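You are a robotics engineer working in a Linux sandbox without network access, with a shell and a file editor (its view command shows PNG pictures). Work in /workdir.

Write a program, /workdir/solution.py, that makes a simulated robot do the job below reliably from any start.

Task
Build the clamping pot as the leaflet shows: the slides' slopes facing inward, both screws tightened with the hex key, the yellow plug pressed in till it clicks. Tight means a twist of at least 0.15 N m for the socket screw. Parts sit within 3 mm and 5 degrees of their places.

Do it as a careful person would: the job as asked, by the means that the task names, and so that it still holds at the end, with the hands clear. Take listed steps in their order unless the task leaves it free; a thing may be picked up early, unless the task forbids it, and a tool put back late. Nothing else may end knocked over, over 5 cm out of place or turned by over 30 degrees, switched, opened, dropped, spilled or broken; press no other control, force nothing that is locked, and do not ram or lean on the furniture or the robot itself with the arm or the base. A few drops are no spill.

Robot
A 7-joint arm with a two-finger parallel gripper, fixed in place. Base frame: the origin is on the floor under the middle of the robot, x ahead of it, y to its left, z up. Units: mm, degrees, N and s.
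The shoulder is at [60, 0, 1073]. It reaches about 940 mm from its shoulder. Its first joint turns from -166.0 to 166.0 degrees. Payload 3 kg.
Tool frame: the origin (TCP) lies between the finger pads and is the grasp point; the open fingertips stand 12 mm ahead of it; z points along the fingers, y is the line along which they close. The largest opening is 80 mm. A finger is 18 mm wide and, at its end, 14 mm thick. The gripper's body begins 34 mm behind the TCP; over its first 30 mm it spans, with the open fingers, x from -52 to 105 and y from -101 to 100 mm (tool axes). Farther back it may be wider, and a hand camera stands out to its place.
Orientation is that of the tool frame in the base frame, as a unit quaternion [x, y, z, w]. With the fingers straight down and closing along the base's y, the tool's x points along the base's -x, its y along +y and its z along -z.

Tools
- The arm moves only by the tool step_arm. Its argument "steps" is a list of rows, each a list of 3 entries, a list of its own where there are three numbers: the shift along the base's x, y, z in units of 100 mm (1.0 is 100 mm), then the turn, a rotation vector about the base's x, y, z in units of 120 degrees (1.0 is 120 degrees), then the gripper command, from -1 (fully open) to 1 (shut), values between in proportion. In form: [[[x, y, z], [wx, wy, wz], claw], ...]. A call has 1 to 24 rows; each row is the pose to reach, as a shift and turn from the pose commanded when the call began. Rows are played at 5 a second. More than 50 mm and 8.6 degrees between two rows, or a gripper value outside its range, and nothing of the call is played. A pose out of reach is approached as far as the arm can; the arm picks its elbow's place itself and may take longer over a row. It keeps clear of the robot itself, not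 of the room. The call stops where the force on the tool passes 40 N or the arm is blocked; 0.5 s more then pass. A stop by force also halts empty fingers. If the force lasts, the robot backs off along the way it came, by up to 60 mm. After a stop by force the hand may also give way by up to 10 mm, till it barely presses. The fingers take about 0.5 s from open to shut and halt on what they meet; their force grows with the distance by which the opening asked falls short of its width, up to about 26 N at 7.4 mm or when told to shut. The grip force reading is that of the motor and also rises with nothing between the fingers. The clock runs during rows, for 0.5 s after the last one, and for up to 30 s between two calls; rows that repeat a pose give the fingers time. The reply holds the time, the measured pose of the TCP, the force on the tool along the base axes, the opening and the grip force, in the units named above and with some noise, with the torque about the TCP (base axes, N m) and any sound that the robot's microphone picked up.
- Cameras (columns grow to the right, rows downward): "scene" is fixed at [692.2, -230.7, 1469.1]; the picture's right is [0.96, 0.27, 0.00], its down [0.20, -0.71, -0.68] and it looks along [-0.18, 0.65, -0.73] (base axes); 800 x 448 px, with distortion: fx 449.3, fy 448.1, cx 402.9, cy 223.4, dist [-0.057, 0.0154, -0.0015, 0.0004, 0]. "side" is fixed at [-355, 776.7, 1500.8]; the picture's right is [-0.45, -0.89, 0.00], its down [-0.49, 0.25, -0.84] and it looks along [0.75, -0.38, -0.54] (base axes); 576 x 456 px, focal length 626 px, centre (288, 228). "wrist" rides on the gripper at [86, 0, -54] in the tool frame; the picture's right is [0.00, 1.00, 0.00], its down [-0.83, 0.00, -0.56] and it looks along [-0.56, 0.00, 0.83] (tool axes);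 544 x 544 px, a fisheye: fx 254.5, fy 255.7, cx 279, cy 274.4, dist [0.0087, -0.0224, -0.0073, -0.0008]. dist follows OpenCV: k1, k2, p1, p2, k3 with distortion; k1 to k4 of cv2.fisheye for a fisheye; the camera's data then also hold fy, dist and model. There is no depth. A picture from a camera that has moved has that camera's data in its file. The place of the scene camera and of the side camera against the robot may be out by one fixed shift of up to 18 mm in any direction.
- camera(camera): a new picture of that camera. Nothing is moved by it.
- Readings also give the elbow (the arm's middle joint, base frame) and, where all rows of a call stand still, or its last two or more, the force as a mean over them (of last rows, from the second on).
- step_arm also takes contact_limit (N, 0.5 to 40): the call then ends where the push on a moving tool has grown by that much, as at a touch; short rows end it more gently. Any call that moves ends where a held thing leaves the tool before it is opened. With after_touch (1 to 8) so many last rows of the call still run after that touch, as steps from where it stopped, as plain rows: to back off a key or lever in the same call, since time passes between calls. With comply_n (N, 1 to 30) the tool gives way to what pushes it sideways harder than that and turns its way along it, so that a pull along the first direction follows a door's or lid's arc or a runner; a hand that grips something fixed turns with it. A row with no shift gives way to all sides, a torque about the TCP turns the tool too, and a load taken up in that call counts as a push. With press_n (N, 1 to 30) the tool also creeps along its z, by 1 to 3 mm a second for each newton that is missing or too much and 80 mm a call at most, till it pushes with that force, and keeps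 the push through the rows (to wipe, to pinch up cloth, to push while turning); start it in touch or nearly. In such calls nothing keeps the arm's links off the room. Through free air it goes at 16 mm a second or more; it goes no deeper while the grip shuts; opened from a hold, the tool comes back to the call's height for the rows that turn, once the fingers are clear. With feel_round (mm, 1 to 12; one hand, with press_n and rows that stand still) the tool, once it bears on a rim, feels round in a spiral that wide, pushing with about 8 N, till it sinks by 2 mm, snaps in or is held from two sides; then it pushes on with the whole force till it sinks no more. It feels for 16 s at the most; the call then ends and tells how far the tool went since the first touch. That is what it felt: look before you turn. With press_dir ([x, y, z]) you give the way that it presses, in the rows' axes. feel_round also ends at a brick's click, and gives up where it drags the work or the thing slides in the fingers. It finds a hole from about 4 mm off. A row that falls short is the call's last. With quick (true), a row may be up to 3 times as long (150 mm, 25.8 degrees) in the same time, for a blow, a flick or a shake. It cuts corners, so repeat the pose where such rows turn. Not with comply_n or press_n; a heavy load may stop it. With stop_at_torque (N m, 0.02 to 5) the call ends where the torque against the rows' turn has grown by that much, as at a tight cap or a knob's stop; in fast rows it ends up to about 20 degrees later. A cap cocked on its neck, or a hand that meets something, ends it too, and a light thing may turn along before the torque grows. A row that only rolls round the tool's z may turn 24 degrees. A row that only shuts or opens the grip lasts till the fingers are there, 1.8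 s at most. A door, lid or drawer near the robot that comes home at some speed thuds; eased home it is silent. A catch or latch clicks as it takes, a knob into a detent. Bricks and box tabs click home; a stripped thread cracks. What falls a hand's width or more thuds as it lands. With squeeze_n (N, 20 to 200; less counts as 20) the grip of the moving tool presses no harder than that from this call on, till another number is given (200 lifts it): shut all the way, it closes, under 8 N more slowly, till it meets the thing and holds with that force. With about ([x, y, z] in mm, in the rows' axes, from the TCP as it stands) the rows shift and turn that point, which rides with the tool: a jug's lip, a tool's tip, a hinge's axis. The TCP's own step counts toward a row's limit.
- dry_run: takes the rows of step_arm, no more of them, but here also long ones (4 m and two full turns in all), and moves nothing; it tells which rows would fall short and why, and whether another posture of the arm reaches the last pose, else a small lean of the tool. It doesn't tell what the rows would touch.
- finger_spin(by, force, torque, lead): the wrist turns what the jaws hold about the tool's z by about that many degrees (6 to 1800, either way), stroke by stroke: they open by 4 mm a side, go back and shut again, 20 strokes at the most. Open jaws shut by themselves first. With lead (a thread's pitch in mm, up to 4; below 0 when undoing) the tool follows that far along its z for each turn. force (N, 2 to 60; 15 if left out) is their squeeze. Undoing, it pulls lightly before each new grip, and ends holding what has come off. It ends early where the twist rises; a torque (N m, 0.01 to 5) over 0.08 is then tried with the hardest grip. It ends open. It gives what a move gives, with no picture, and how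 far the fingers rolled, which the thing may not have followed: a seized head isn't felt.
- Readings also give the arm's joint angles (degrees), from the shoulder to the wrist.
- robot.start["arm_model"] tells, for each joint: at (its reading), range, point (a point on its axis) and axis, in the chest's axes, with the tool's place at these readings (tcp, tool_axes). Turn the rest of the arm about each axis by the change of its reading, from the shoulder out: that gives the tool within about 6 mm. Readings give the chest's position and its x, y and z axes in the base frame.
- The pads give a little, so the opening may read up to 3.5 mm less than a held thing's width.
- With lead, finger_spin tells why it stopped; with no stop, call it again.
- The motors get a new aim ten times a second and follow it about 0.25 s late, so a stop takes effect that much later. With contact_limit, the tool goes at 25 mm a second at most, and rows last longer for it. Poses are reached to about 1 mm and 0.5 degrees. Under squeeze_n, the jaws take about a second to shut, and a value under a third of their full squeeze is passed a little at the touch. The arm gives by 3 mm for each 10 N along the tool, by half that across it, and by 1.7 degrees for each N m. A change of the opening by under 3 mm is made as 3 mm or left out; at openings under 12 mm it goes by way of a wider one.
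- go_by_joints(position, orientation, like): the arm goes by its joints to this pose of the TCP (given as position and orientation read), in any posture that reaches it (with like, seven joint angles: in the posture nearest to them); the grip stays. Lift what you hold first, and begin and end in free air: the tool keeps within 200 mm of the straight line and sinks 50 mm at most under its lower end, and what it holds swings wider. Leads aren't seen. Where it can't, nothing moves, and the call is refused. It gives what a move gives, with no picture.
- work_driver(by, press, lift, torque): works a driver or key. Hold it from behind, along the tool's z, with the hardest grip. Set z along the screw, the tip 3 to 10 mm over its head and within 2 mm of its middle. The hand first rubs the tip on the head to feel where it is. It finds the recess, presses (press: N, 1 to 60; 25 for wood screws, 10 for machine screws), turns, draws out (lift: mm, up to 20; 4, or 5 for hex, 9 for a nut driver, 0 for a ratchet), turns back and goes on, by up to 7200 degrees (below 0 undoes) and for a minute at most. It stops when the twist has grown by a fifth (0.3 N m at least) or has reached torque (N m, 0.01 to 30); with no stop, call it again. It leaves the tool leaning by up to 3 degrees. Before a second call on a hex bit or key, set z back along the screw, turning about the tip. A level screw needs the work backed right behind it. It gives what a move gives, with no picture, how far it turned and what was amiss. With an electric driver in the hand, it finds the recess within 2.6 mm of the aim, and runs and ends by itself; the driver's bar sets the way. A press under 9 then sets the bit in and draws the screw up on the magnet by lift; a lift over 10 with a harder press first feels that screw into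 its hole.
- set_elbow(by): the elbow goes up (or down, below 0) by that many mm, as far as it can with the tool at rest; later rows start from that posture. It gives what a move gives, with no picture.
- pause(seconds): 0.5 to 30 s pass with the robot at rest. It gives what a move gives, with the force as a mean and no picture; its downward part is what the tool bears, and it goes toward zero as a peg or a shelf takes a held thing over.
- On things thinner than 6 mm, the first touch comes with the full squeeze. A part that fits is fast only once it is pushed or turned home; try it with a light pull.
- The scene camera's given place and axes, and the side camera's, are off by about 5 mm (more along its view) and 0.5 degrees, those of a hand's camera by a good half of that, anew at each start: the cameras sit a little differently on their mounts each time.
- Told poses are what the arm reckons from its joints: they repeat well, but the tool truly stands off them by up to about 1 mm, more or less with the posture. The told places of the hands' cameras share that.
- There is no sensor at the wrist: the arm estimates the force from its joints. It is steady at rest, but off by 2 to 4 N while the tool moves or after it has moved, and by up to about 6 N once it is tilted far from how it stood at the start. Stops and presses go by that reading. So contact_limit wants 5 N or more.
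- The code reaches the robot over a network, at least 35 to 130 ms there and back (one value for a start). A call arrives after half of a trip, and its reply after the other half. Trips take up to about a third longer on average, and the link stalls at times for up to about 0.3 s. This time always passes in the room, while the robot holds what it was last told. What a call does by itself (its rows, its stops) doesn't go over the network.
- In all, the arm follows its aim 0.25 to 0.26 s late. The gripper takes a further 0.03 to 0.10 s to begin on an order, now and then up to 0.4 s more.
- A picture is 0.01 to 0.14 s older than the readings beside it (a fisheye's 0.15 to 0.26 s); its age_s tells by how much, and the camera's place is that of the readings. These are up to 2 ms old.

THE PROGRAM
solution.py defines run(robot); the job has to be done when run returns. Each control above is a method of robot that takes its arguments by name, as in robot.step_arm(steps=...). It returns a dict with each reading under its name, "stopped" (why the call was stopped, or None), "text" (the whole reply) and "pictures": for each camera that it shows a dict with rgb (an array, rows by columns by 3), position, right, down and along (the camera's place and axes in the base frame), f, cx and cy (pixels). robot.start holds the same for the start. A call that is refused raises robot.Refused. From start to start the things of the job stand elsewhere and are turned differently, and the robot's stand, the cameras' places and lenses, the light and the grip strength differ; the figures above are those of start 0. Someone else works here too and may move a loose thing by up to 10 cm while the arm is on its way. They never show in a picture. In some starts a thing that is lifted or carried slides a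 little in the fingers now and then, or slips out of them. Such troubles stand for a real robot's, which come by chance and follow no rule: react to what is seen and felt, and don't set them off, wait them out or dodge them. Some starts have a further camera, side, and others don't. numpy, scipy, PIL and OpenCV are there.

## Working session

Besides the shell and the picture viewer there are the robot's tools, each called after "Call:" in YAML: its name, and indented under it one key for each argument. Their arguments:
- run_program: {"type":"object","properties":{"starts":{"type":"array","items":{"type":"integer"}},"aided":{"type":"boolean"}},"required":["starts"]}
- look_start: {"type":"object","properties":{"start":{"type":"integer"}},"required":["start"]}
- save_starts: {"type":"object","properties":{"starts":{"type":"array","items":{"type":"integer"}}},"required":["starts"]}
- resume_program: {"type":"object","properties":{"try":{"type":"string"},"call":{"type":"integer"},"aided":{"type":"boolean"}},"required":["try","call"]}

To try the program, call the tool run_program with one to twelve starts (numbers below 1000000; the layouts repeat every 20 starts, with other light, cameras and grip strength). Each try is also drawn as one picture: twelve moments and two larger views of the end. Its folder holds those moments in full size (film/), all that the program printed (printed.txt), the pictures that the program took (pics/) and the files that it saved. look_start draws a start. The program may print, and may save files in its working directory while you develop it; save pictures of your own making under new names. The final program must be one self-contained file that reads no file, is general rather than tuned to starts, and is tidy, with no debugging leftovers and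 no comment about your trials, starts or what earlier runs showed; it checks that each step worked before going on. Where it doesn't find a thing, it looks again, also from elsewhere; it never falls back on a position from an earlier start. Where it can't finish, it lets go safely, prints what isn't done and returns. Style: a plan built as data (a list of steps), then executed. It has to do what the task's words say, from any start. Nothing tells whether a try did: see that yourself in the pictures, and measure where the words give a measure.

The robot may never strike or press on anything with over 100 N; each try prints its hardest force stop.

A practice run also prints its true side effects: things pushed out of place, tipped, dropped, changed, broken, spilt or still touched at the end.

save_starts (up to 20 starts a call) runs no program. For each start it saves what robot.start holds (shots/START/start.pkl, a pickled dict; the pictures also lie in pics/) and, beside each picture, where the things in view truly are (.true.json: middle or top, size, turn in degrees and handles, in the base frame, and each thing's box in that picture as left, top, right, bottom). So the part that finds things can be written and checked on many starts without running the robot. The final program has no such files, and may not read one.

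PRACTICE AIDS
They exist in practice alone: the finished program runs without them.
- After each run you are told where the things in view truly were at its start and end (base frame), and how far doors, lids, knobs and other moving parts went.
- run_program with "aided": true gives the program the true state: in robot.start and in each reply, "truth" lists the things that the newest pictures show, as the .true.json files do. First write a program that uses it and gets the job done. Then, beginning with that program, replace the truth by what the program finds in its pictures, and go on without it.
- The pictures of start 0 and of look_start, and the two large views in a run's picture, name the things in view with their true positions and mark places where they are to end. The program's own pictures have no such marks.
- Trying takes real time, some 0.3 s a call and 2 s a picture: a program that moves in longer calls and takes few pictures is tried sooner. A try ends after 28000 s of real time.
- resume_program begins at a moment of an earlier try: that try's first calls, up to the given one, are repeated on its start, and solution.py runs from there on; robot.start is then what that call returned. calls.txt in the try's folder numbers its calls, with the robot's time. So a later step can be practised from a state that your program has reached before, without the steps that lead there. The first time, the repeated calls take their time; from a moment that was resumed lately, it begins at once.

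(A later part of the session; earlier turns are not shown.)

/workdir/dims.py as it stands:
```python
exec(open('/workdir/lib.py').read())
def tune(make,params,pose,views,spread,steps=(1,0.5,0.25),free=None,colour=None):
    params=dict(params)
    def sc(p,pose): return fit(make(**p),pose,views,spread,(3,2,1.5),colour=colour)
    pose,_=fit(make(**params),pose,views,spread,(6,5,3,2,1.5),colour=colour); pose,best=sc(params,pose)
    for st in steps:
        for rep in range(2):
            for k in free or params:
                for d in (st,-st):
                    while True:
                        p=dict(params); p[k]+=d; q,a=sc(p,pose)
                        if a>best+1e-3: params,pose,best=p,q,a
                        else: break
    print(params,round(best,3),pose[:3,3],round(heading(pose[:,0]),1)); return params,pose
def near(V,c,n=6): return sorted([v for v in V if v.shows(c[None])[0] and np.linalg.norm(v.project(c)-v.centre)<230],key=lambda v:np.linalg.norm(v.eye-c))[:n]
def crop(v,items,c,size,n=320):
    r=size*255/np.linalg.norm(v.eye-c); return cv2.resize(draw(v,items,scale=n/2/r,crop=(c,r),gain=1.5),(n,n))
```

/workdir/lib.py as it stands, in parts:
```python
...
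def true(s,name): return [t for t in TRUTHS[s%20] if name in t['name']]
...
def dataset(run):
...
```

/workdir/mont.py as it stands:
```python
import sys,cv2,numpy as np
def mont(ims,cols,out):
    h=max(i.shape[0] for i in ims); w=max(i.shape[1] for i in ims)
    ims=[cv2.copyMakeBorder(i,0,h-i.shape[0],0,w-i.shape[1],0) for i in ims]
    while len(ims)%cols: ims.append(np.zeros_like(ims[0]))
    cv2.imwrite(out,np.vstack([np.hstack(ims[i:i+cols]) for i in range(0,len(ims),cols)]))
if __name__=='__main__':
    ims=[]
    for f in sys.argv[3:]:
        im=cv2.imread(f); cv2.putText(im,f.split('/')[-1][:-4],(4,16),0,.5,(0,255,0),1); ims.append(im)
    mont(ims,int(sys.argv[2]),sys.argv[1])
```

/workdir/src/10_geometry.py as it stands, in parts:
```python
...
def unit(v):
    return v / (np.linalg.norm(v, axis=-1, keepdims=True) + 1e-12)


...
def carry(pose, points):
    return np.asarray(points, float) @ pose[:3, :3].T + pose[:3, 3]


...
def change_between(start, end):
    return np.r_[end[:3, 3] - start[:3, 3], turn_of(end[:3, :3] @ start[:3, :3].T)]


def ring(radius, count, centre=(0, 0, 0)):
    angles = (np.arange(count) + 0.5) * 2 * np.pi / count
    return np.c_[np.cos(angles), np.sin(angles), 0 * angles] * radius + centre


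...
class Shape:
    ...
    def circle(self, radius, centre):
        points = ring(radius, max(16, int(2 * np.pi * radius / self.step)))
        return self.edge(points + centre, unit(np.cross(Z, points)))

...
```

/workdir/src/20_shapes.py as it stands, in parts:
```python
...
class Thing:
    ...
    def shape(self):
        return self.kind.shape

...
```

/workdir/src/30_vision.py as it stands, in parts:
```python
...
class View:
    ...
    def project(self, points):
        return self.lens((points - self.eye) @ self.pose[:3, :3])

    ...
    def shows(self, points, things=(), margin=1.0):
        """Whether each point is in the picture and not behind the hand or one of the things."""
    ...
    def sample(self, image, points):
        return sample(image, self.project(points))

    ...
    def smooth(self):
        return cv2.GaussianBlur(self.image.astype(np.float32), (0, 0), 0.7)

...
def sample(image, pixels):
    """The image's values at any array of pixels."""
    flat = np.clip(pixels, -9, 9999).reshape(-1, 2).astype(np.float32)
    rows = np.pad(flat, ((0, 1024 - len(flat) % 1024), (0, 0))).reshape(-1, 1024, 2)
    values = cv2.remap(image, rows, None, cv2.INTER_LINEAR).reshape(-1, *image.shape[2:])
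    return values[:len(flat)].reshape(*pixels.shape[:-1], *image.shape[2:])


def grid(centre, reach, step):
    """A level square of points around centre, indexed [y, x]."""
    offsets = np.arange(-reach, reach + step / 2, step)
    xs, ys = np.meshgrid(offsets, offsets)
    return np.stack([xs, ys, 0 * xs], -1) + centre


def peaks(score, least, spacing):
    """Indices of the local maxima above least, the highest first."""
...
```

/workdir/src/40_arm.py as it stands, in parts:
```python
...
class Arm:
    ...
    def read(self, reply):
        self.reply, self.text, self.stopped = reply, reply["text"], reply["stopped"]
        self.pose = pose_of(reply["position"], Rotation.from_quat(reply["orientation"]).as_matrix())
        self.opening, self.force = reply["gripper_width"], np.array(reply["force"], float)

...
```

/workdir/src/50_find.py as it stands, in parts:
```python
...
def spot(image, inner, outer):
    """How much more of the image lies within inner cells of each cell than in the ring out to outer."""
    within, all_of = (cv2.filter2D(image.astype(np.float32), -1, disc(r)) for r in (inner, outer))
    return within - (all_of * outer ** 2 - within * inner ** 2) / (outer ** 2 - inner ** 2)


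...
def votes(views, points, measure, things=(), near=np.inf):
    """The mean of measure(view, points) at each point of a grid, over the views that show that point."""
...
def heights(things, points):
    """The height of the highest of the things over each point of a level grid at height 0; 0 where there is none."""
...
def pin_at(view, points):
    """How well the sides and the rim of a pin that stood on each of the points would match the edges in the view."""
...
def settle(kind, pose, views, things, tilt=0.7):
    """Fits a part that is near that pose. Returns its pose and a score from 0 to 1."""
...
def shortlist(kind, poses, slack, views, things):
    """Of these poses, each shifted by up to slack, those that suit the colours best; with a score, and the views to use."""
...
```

View /tmp/a.png

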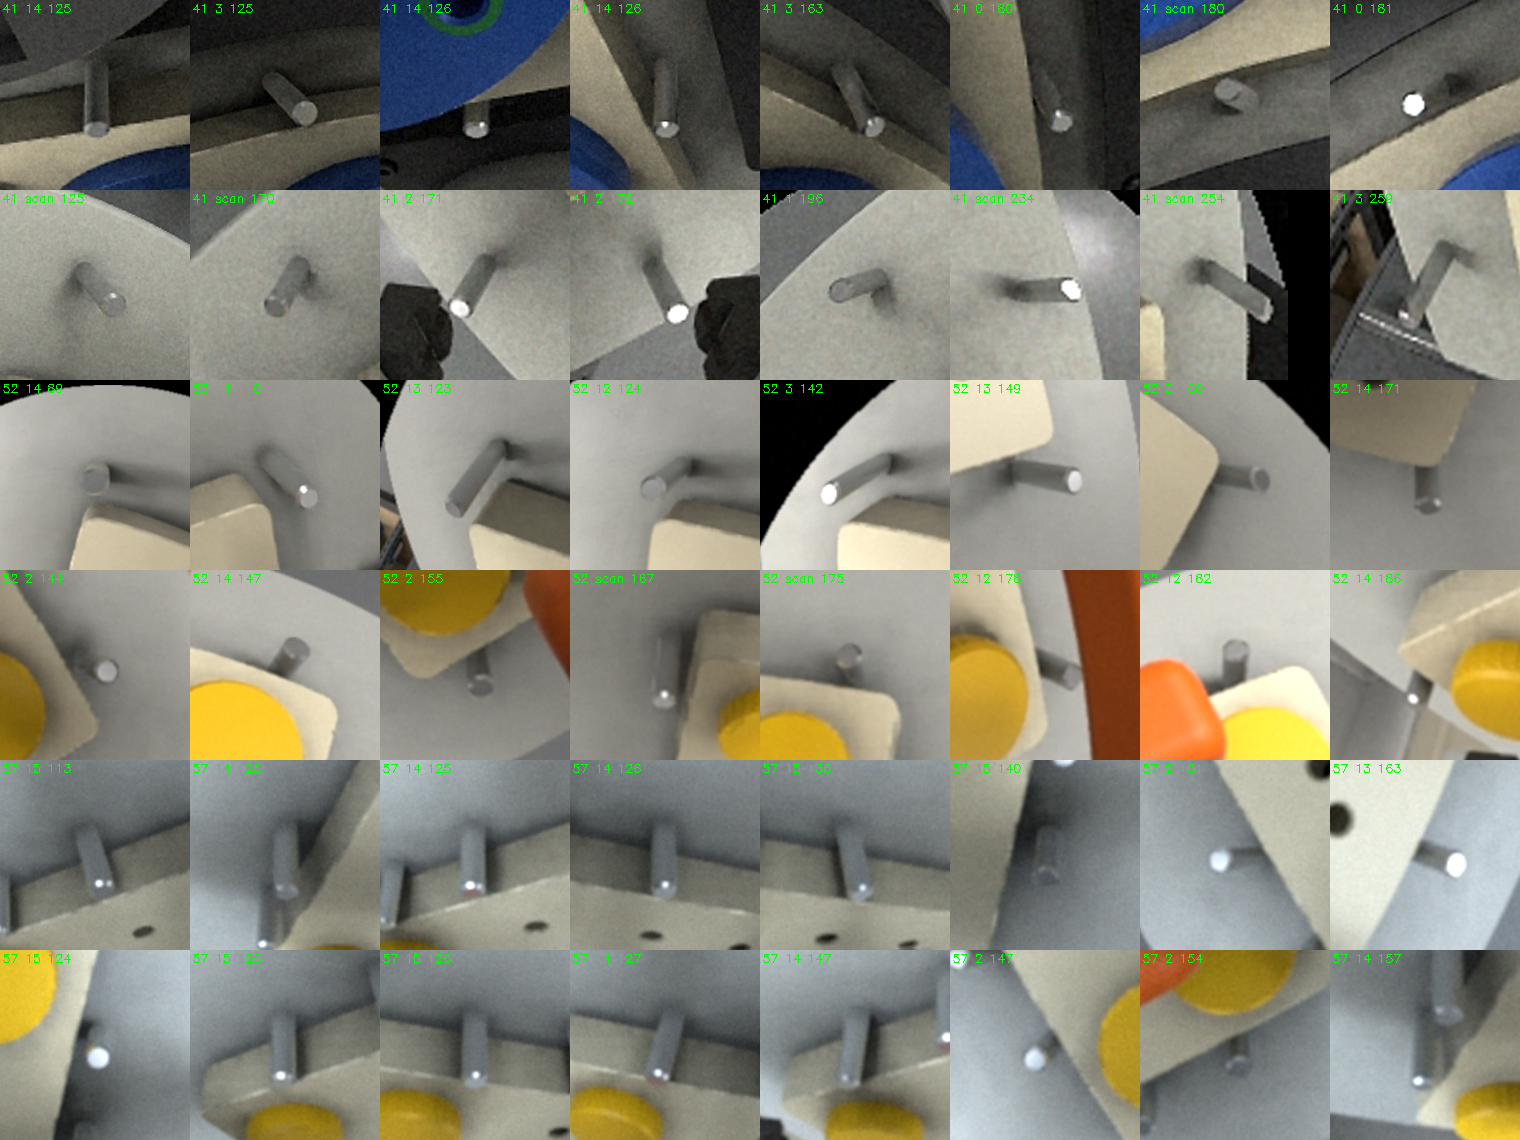

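```bash
cd /workdir; cat > pinmap.py <<'E'
exec(open('/workdir/dims.py').read())
ims=[]
for run in sys.argv[1:]:
    s=int(run.split('start')[1]); b,V=dataset(run); t0=time.time()
    sup=list(b.fixtures.values()); others=[t for t in b.loose if t.kind.name!='pin' and t.score>0.42]
    c=b.fixtures['tray'].pose[:3,3]
    points=grid(np.r_[c[:2],0],240,1.5); free=heights(others,points)==0; points[...,2]=heights(sup,points)
    seen=votes(b.views,points+15*Z,lambda view,at:pin_at(view,at-15*Z),sup+others,280)
    score=spot(np.maximum(seen,0),1,4)*free
    P=peaks(score,0.03,8); T=[np.array(t['centre']) for t in true(s,'pin')]
    print(s,len(b.views),'%.1fs'%(time.time()-t0),[f"{score[i]:.2f}/{seen[i]:.2f}"+('*' if min(np.linalg.norm(points[i][:2]-t[:2]) for t in T)<4 else '') for i in P[:14]])
    for m in (seen*255,score*600):
        im=cv2.cvtColor(np.clip(m,0,255).astype(np.uint8),cv2.COLOR_GRAY2BGR); im=cv2.resize(im,None,fx=1.6,fy=1.6)
        for t in T: cv2.circle(im,tuple(((t[:2]-points[0,0,:2])/1.5*1.6).astype(int).tolist()),12,(0,0,255),1)
        ims.append(im)
mont(ims[::2]+ims[1::2],3,'/tmp/a.png')
E
python3 pinmap.py 017_start41 017_start52 017_start57
```

```text
41 18 1.4s ['0.91/1.53*', '0.55/0.89', '0.53/0.17', '0.51/0.73', '0.47/0.81', '0.43/1.18', '0.43/0.61', '0.43/1.19', '0.40/0.64', '0.40/0.68*', '0.39/0.65', '0.38/0.55', '0.36/0.49', '0.35/0.73']
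52 20 1.1s ['0.60/1.07', '0.44/0.56', '0.44/0.69', '0.43/0.92', '0.42/0.91', '0.42/0.83', '0.42/1.00', '0.41/0.60', '0.39/0.67*', '0.38/0.49', '0.37/0.94', '0.37/0.73', '0.36/0.47', '0.36/0.53']
57 20 1.1s ['0.86/1.45*', '0.67/1.07*', '0.44/0.65', '0.43/0.69', '0.41/0.72', '0.39/0.69', '0.37/0.92', '0.37/0.48', '0.36/0.68', '0.35/0.63', '0.34/0.64', '0.34/0.72', '0.33/0.74', '0.32/0.53']
```

View /tmp/a.png

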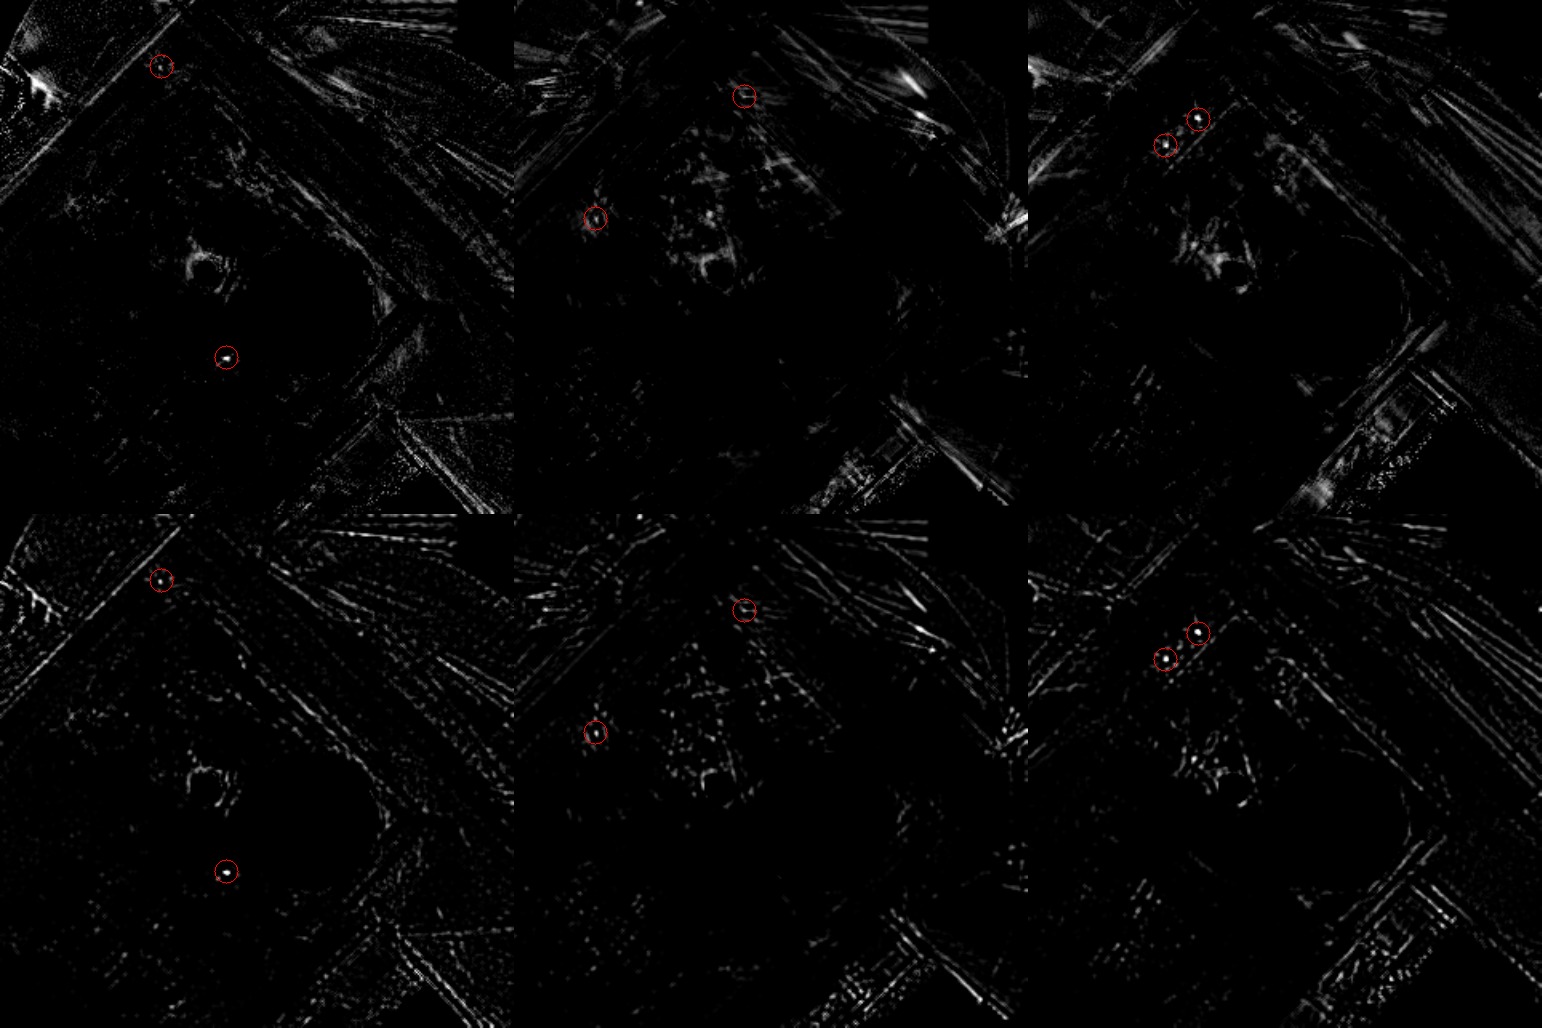

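```bash
cd /workdir
cat > pinmap.py <<'E'
exec(open('/workdir/dims.py').read())
def pin2(view, points):
    grey = np.log(view.smooth().mean(2) + 12)
    slopes = np.dstack([cv2.Sobel(grey, -1, 1, 0), cv2.Sobel(grey, -1, 0, 1)]) / SC
    def edge(pixels, outward):
        slope, outward = np.mean([sample(slopes, at) for at in pixels], axis=0), unit(outward)
        return -(slope * outward).sum(-1), abs(slope[..., 0] * outward[..., 1] - slope[..., 1] * outward[..., 0])
    across = unit(np.cross(points - view.eye, Z))
    foot, top = view.project(points), view.project(points + 30 * Z)
    side, back = (view.project(points + 30 * Z + way) - top for way in (across, np.cross(Z, across)))
    sides = [edge([foot + (top - foot) * share + way for share in (0.3, 0.5, 0.7, 0.85)], way) for way in (-3.8 * side, 3.8 * side)]
    rim = [edge([top + way], way) for way in (x * side + y * back for x, y, _ in ring(3.6, 8))]
    S=np.array([np.clip(abs(fall) - askew, -1, 1) for fall, askew in sides])
    R=np.array([np.clip(abs(fall) - askew, -1, 1) for fall, askew in rim])
    R2=np.array([np.clip(fall - askew/2, -1, 1) for fall, askew in rim])
    return {0:S.mean(0)+R2.mean(0),1:S.min(0)+R2.mean(0),2:S.mean(0)+2*R.mean(0),3:S.min(0)+2*R.mean(0),4:S.min(0)+R.mean(0)+R2.mean(0)}[MODE]
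def votes2(views, points, measure, things=(), near=np.inf,prior=0.3):
    total, count = np.zeros((2, *points.shape[:2]), np.float32)
    coarse = points[1::3, 1::3]
    for view in views:
        distance = np.linalg.norm(coarse - view.eye, axis=-1)
        weight = 300 ** 2 / (distance ** 2 + 150 ** 2) * (distance < near)
        weight[weight > 0] *= view.shows(coarse[weight > 0], things, -1)
        weight = cv2.resize(weight, points.shape[1::-1])
        if weight.any():
            total[weight > 0] += weight[weight > 0] * measure(view, points[weight > 0])
            count += weight
    return total,count
D=[(int(r.split('start')[1]),*dataset(r)) for r in sys.argv[1:]]
for MODE,SC in ((0,.2),(1,.2),(2,.2),(3,.2),(4,.2),(4,.1)):
  print('mode',MODE,SC)
  for s,b,V in D:
    sup=list(b.fixtures.values()); others=[t for t in b.loose if t.kind.name!='pin' and t.score>0.42]
    c=b.fixtures['tray'].pose[:3,3]
    points=grid(np.r_[c[:2],0],240,1.5); free=heights(others,points)==0; points[...,2]=heights(sup,points)
    out=[]
    for W in (b.views,[v for v in V[1:] if v.tag=='scan' or b.loose[v.tag].kind.name in('key','plug','bush')]):
        tot,cnt=votes2(W,points+22*Z,lambda view,at:pin2(view,at-22*Z),sup+others,280)
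        seen=tot/(cnt+5)
        score=(seen+spot(seen,1,4))/2*free*(points[...,2]<790)
        P=peaks(score,0.03,8); T=[np.array(t['centre']) for t in true(s,'pin')]
        out.append(' '.join(f"{score[i]*100:.0f}"+('*' if min(np.linalg.norm(points[i][:2]-t[:2]) for t in T)<4 else '') for i in P[:9]))
    print('  ',s,' | '.join(out))
E
python3 pinmap.py 017_start41 017_start52 017_start57
```

```text
mode 0 0.2
   41 93* 38 38 37 34 33 32 29 29 | 109* 75* 32 32 31 30 29 29 28
   52 48* 43 41* 37 35 33 32 31 30 | 69* 38* 36 35 34 34 33 31 28
   57 77* 54* 41 40 33 33 31 31 31 | 60* 57* 37 34 30 30 30 29 29
mode 1 0.2
   41 97* 37 33 32 32 29 27 25 25 | 113* 70* 30 27 27 24 22 20 19
   52 46* 45 38 37* 34 34 32 28 25 | 72* 37 35 35 33* 31 28 25 25
   57 81* 53* 39 31 30 29 27 27 27 | 58* 54* 33 27 27 26 26 26 22
mode 2 0.2
   41 129* 89* 55 52 49 49 49 48 47 | 153* 149* 54 53 52 52 51 47 45
   52 77* 71* 59 55 50 49 48 47 44 | 134* 98* 51 50 50 50 48 47 43
   57 101* 86* 58 57 54 48 47 46 45 | 124* 104* 64 60 51 49 47 45 44
mode 3 0.2
   41 132* 77* 48 48 46 46 43 43 43 | 157* 144* 47 46 42 41 41 39 38
   52 75* 66* 59 57 48 42 41 40 40 | 137* 93* 52 49 46 42 39 38 38
   57 105* 85* 57 51 45 43 41 41 39 | 121* 102* 60 51 43 43 42 40 39
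mode 4 0.2
   41 138* 51* 46 44 42 40 36 35 34 | 163* 122* 42 35 35 33 29 28 27
   52 64* 61 55 54* 45 44 38 33 31 | 111* 60* 50 49 45 40 35 33 31
   57 110* 79* 44 39 38 38 37 37 36 | 99* 90* 45 37 36 35 34 33 32
mode 4 0.1
   41 144* 59 51* 51 50 50 49 44 42 | 168* 127* 51 48 42 42 40 35 35
   52 68* 64 64 59* 55 50 50 38 37 | 118* 69* 59 54 48 47 37 37 36
   57 120* 93* 49 48 48 47 46 46 46 | 111* 94* 49 46 41 40 40 38 38
```

```bash
cd /workdir; cat > keyv.py <<'E'
exec(open('/workdir/dims.py').read())
ims=[]
for run in sys.argv[1:]:
    s=int(run.split('start')[1]); b,V=dataset(run); sup=list(b.fixtures.values()); k=KINDS['key']
    T=b.fixtures['tray'].pose; poses=[T@n for n in k.nests]
    sc,ch,W=shortlist(k,poses,0,b.views,sup)
    res=[settle(k,p,W,sup) for p in ch]
    print(s,sc,len(W),[(round(q,2),change_between(p,r).round(1)) for p,(r,q) in zip(ch,res)])
    p=max(res,key=lambda r:r[1])[0] if res else poses[0]
    c=carry(p,[0,0,90])
    W2=sorted([v for v in V if v.shows(c[None])[0]],key=lambda v:np.linalg.norm(v.eye-c))[2:4]
    for v in (W+W)[:4]+W2: ims.append(crop(v,[(KEY,p)],c,55,250))
mont(ims,6,'/tmp/a.png')
E
python3 keyv.py 017_start41 017_start52 017_start57; python3 - <<'E'
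exec(open('/workdir/lib.py').read())
print([int(np.linalg.norm(np.array(true(s,'cover')[0]['centre'][:2])-SHOULDER[:2])) for s in range(20)])
print([int(np.linalg.norm(np.array(true(s,'housing')[0]['centre'][:2])-SHOULDER[:2])) for s in range(20)])
print([true(s,'hex') for s in range(20) if true(s,'hex')])
E
```

```text
41 1.6945113031480825 4 [(np.float64(0.55), array([ 1.2, -1.9, -0.2, -0.3, -0. , -0. ])), (np.float64(0.28), array([  0.8,  -1.8,  -0.3,  -0.4,   0.3, -10.3]))]
52 1.7231116081107536 4 [(np.float64(0.4), array([-0.4,  0.1, -0.5,  1.1,  0.5,  0.6]))]
57 1.6122962999467443 4 [(np.float64(0.25), array([-0.1, -1. , -0.2, -0.3,  0.4, -0.9])), (np.float64(0.21), array([ 0.6, -0.8, -0.2,  0.2,  0.2, -6.5]))]
[770, 723, 726, 741, 789, 681, 678, 730, 789, 644, 764, 646, 723, 632, 725, 730, 770, 770, 754, 707]
[715, 644, 618, 692, 672, 667, 569, 673, 713, 545, 679, 569, 610, 552, 621, 662, 699, 657, 696, 591]
[[{'name': 'orange hex key', 'centre': [638.0, 121.0, 799.0], 'size': [76.0, 18.0, 106.0], 'yaw': 45.0, 'tilt': 0, 'foot_top_z': [746.0, 852.0], 'box': [454, 141, 495, 176]}]]
```

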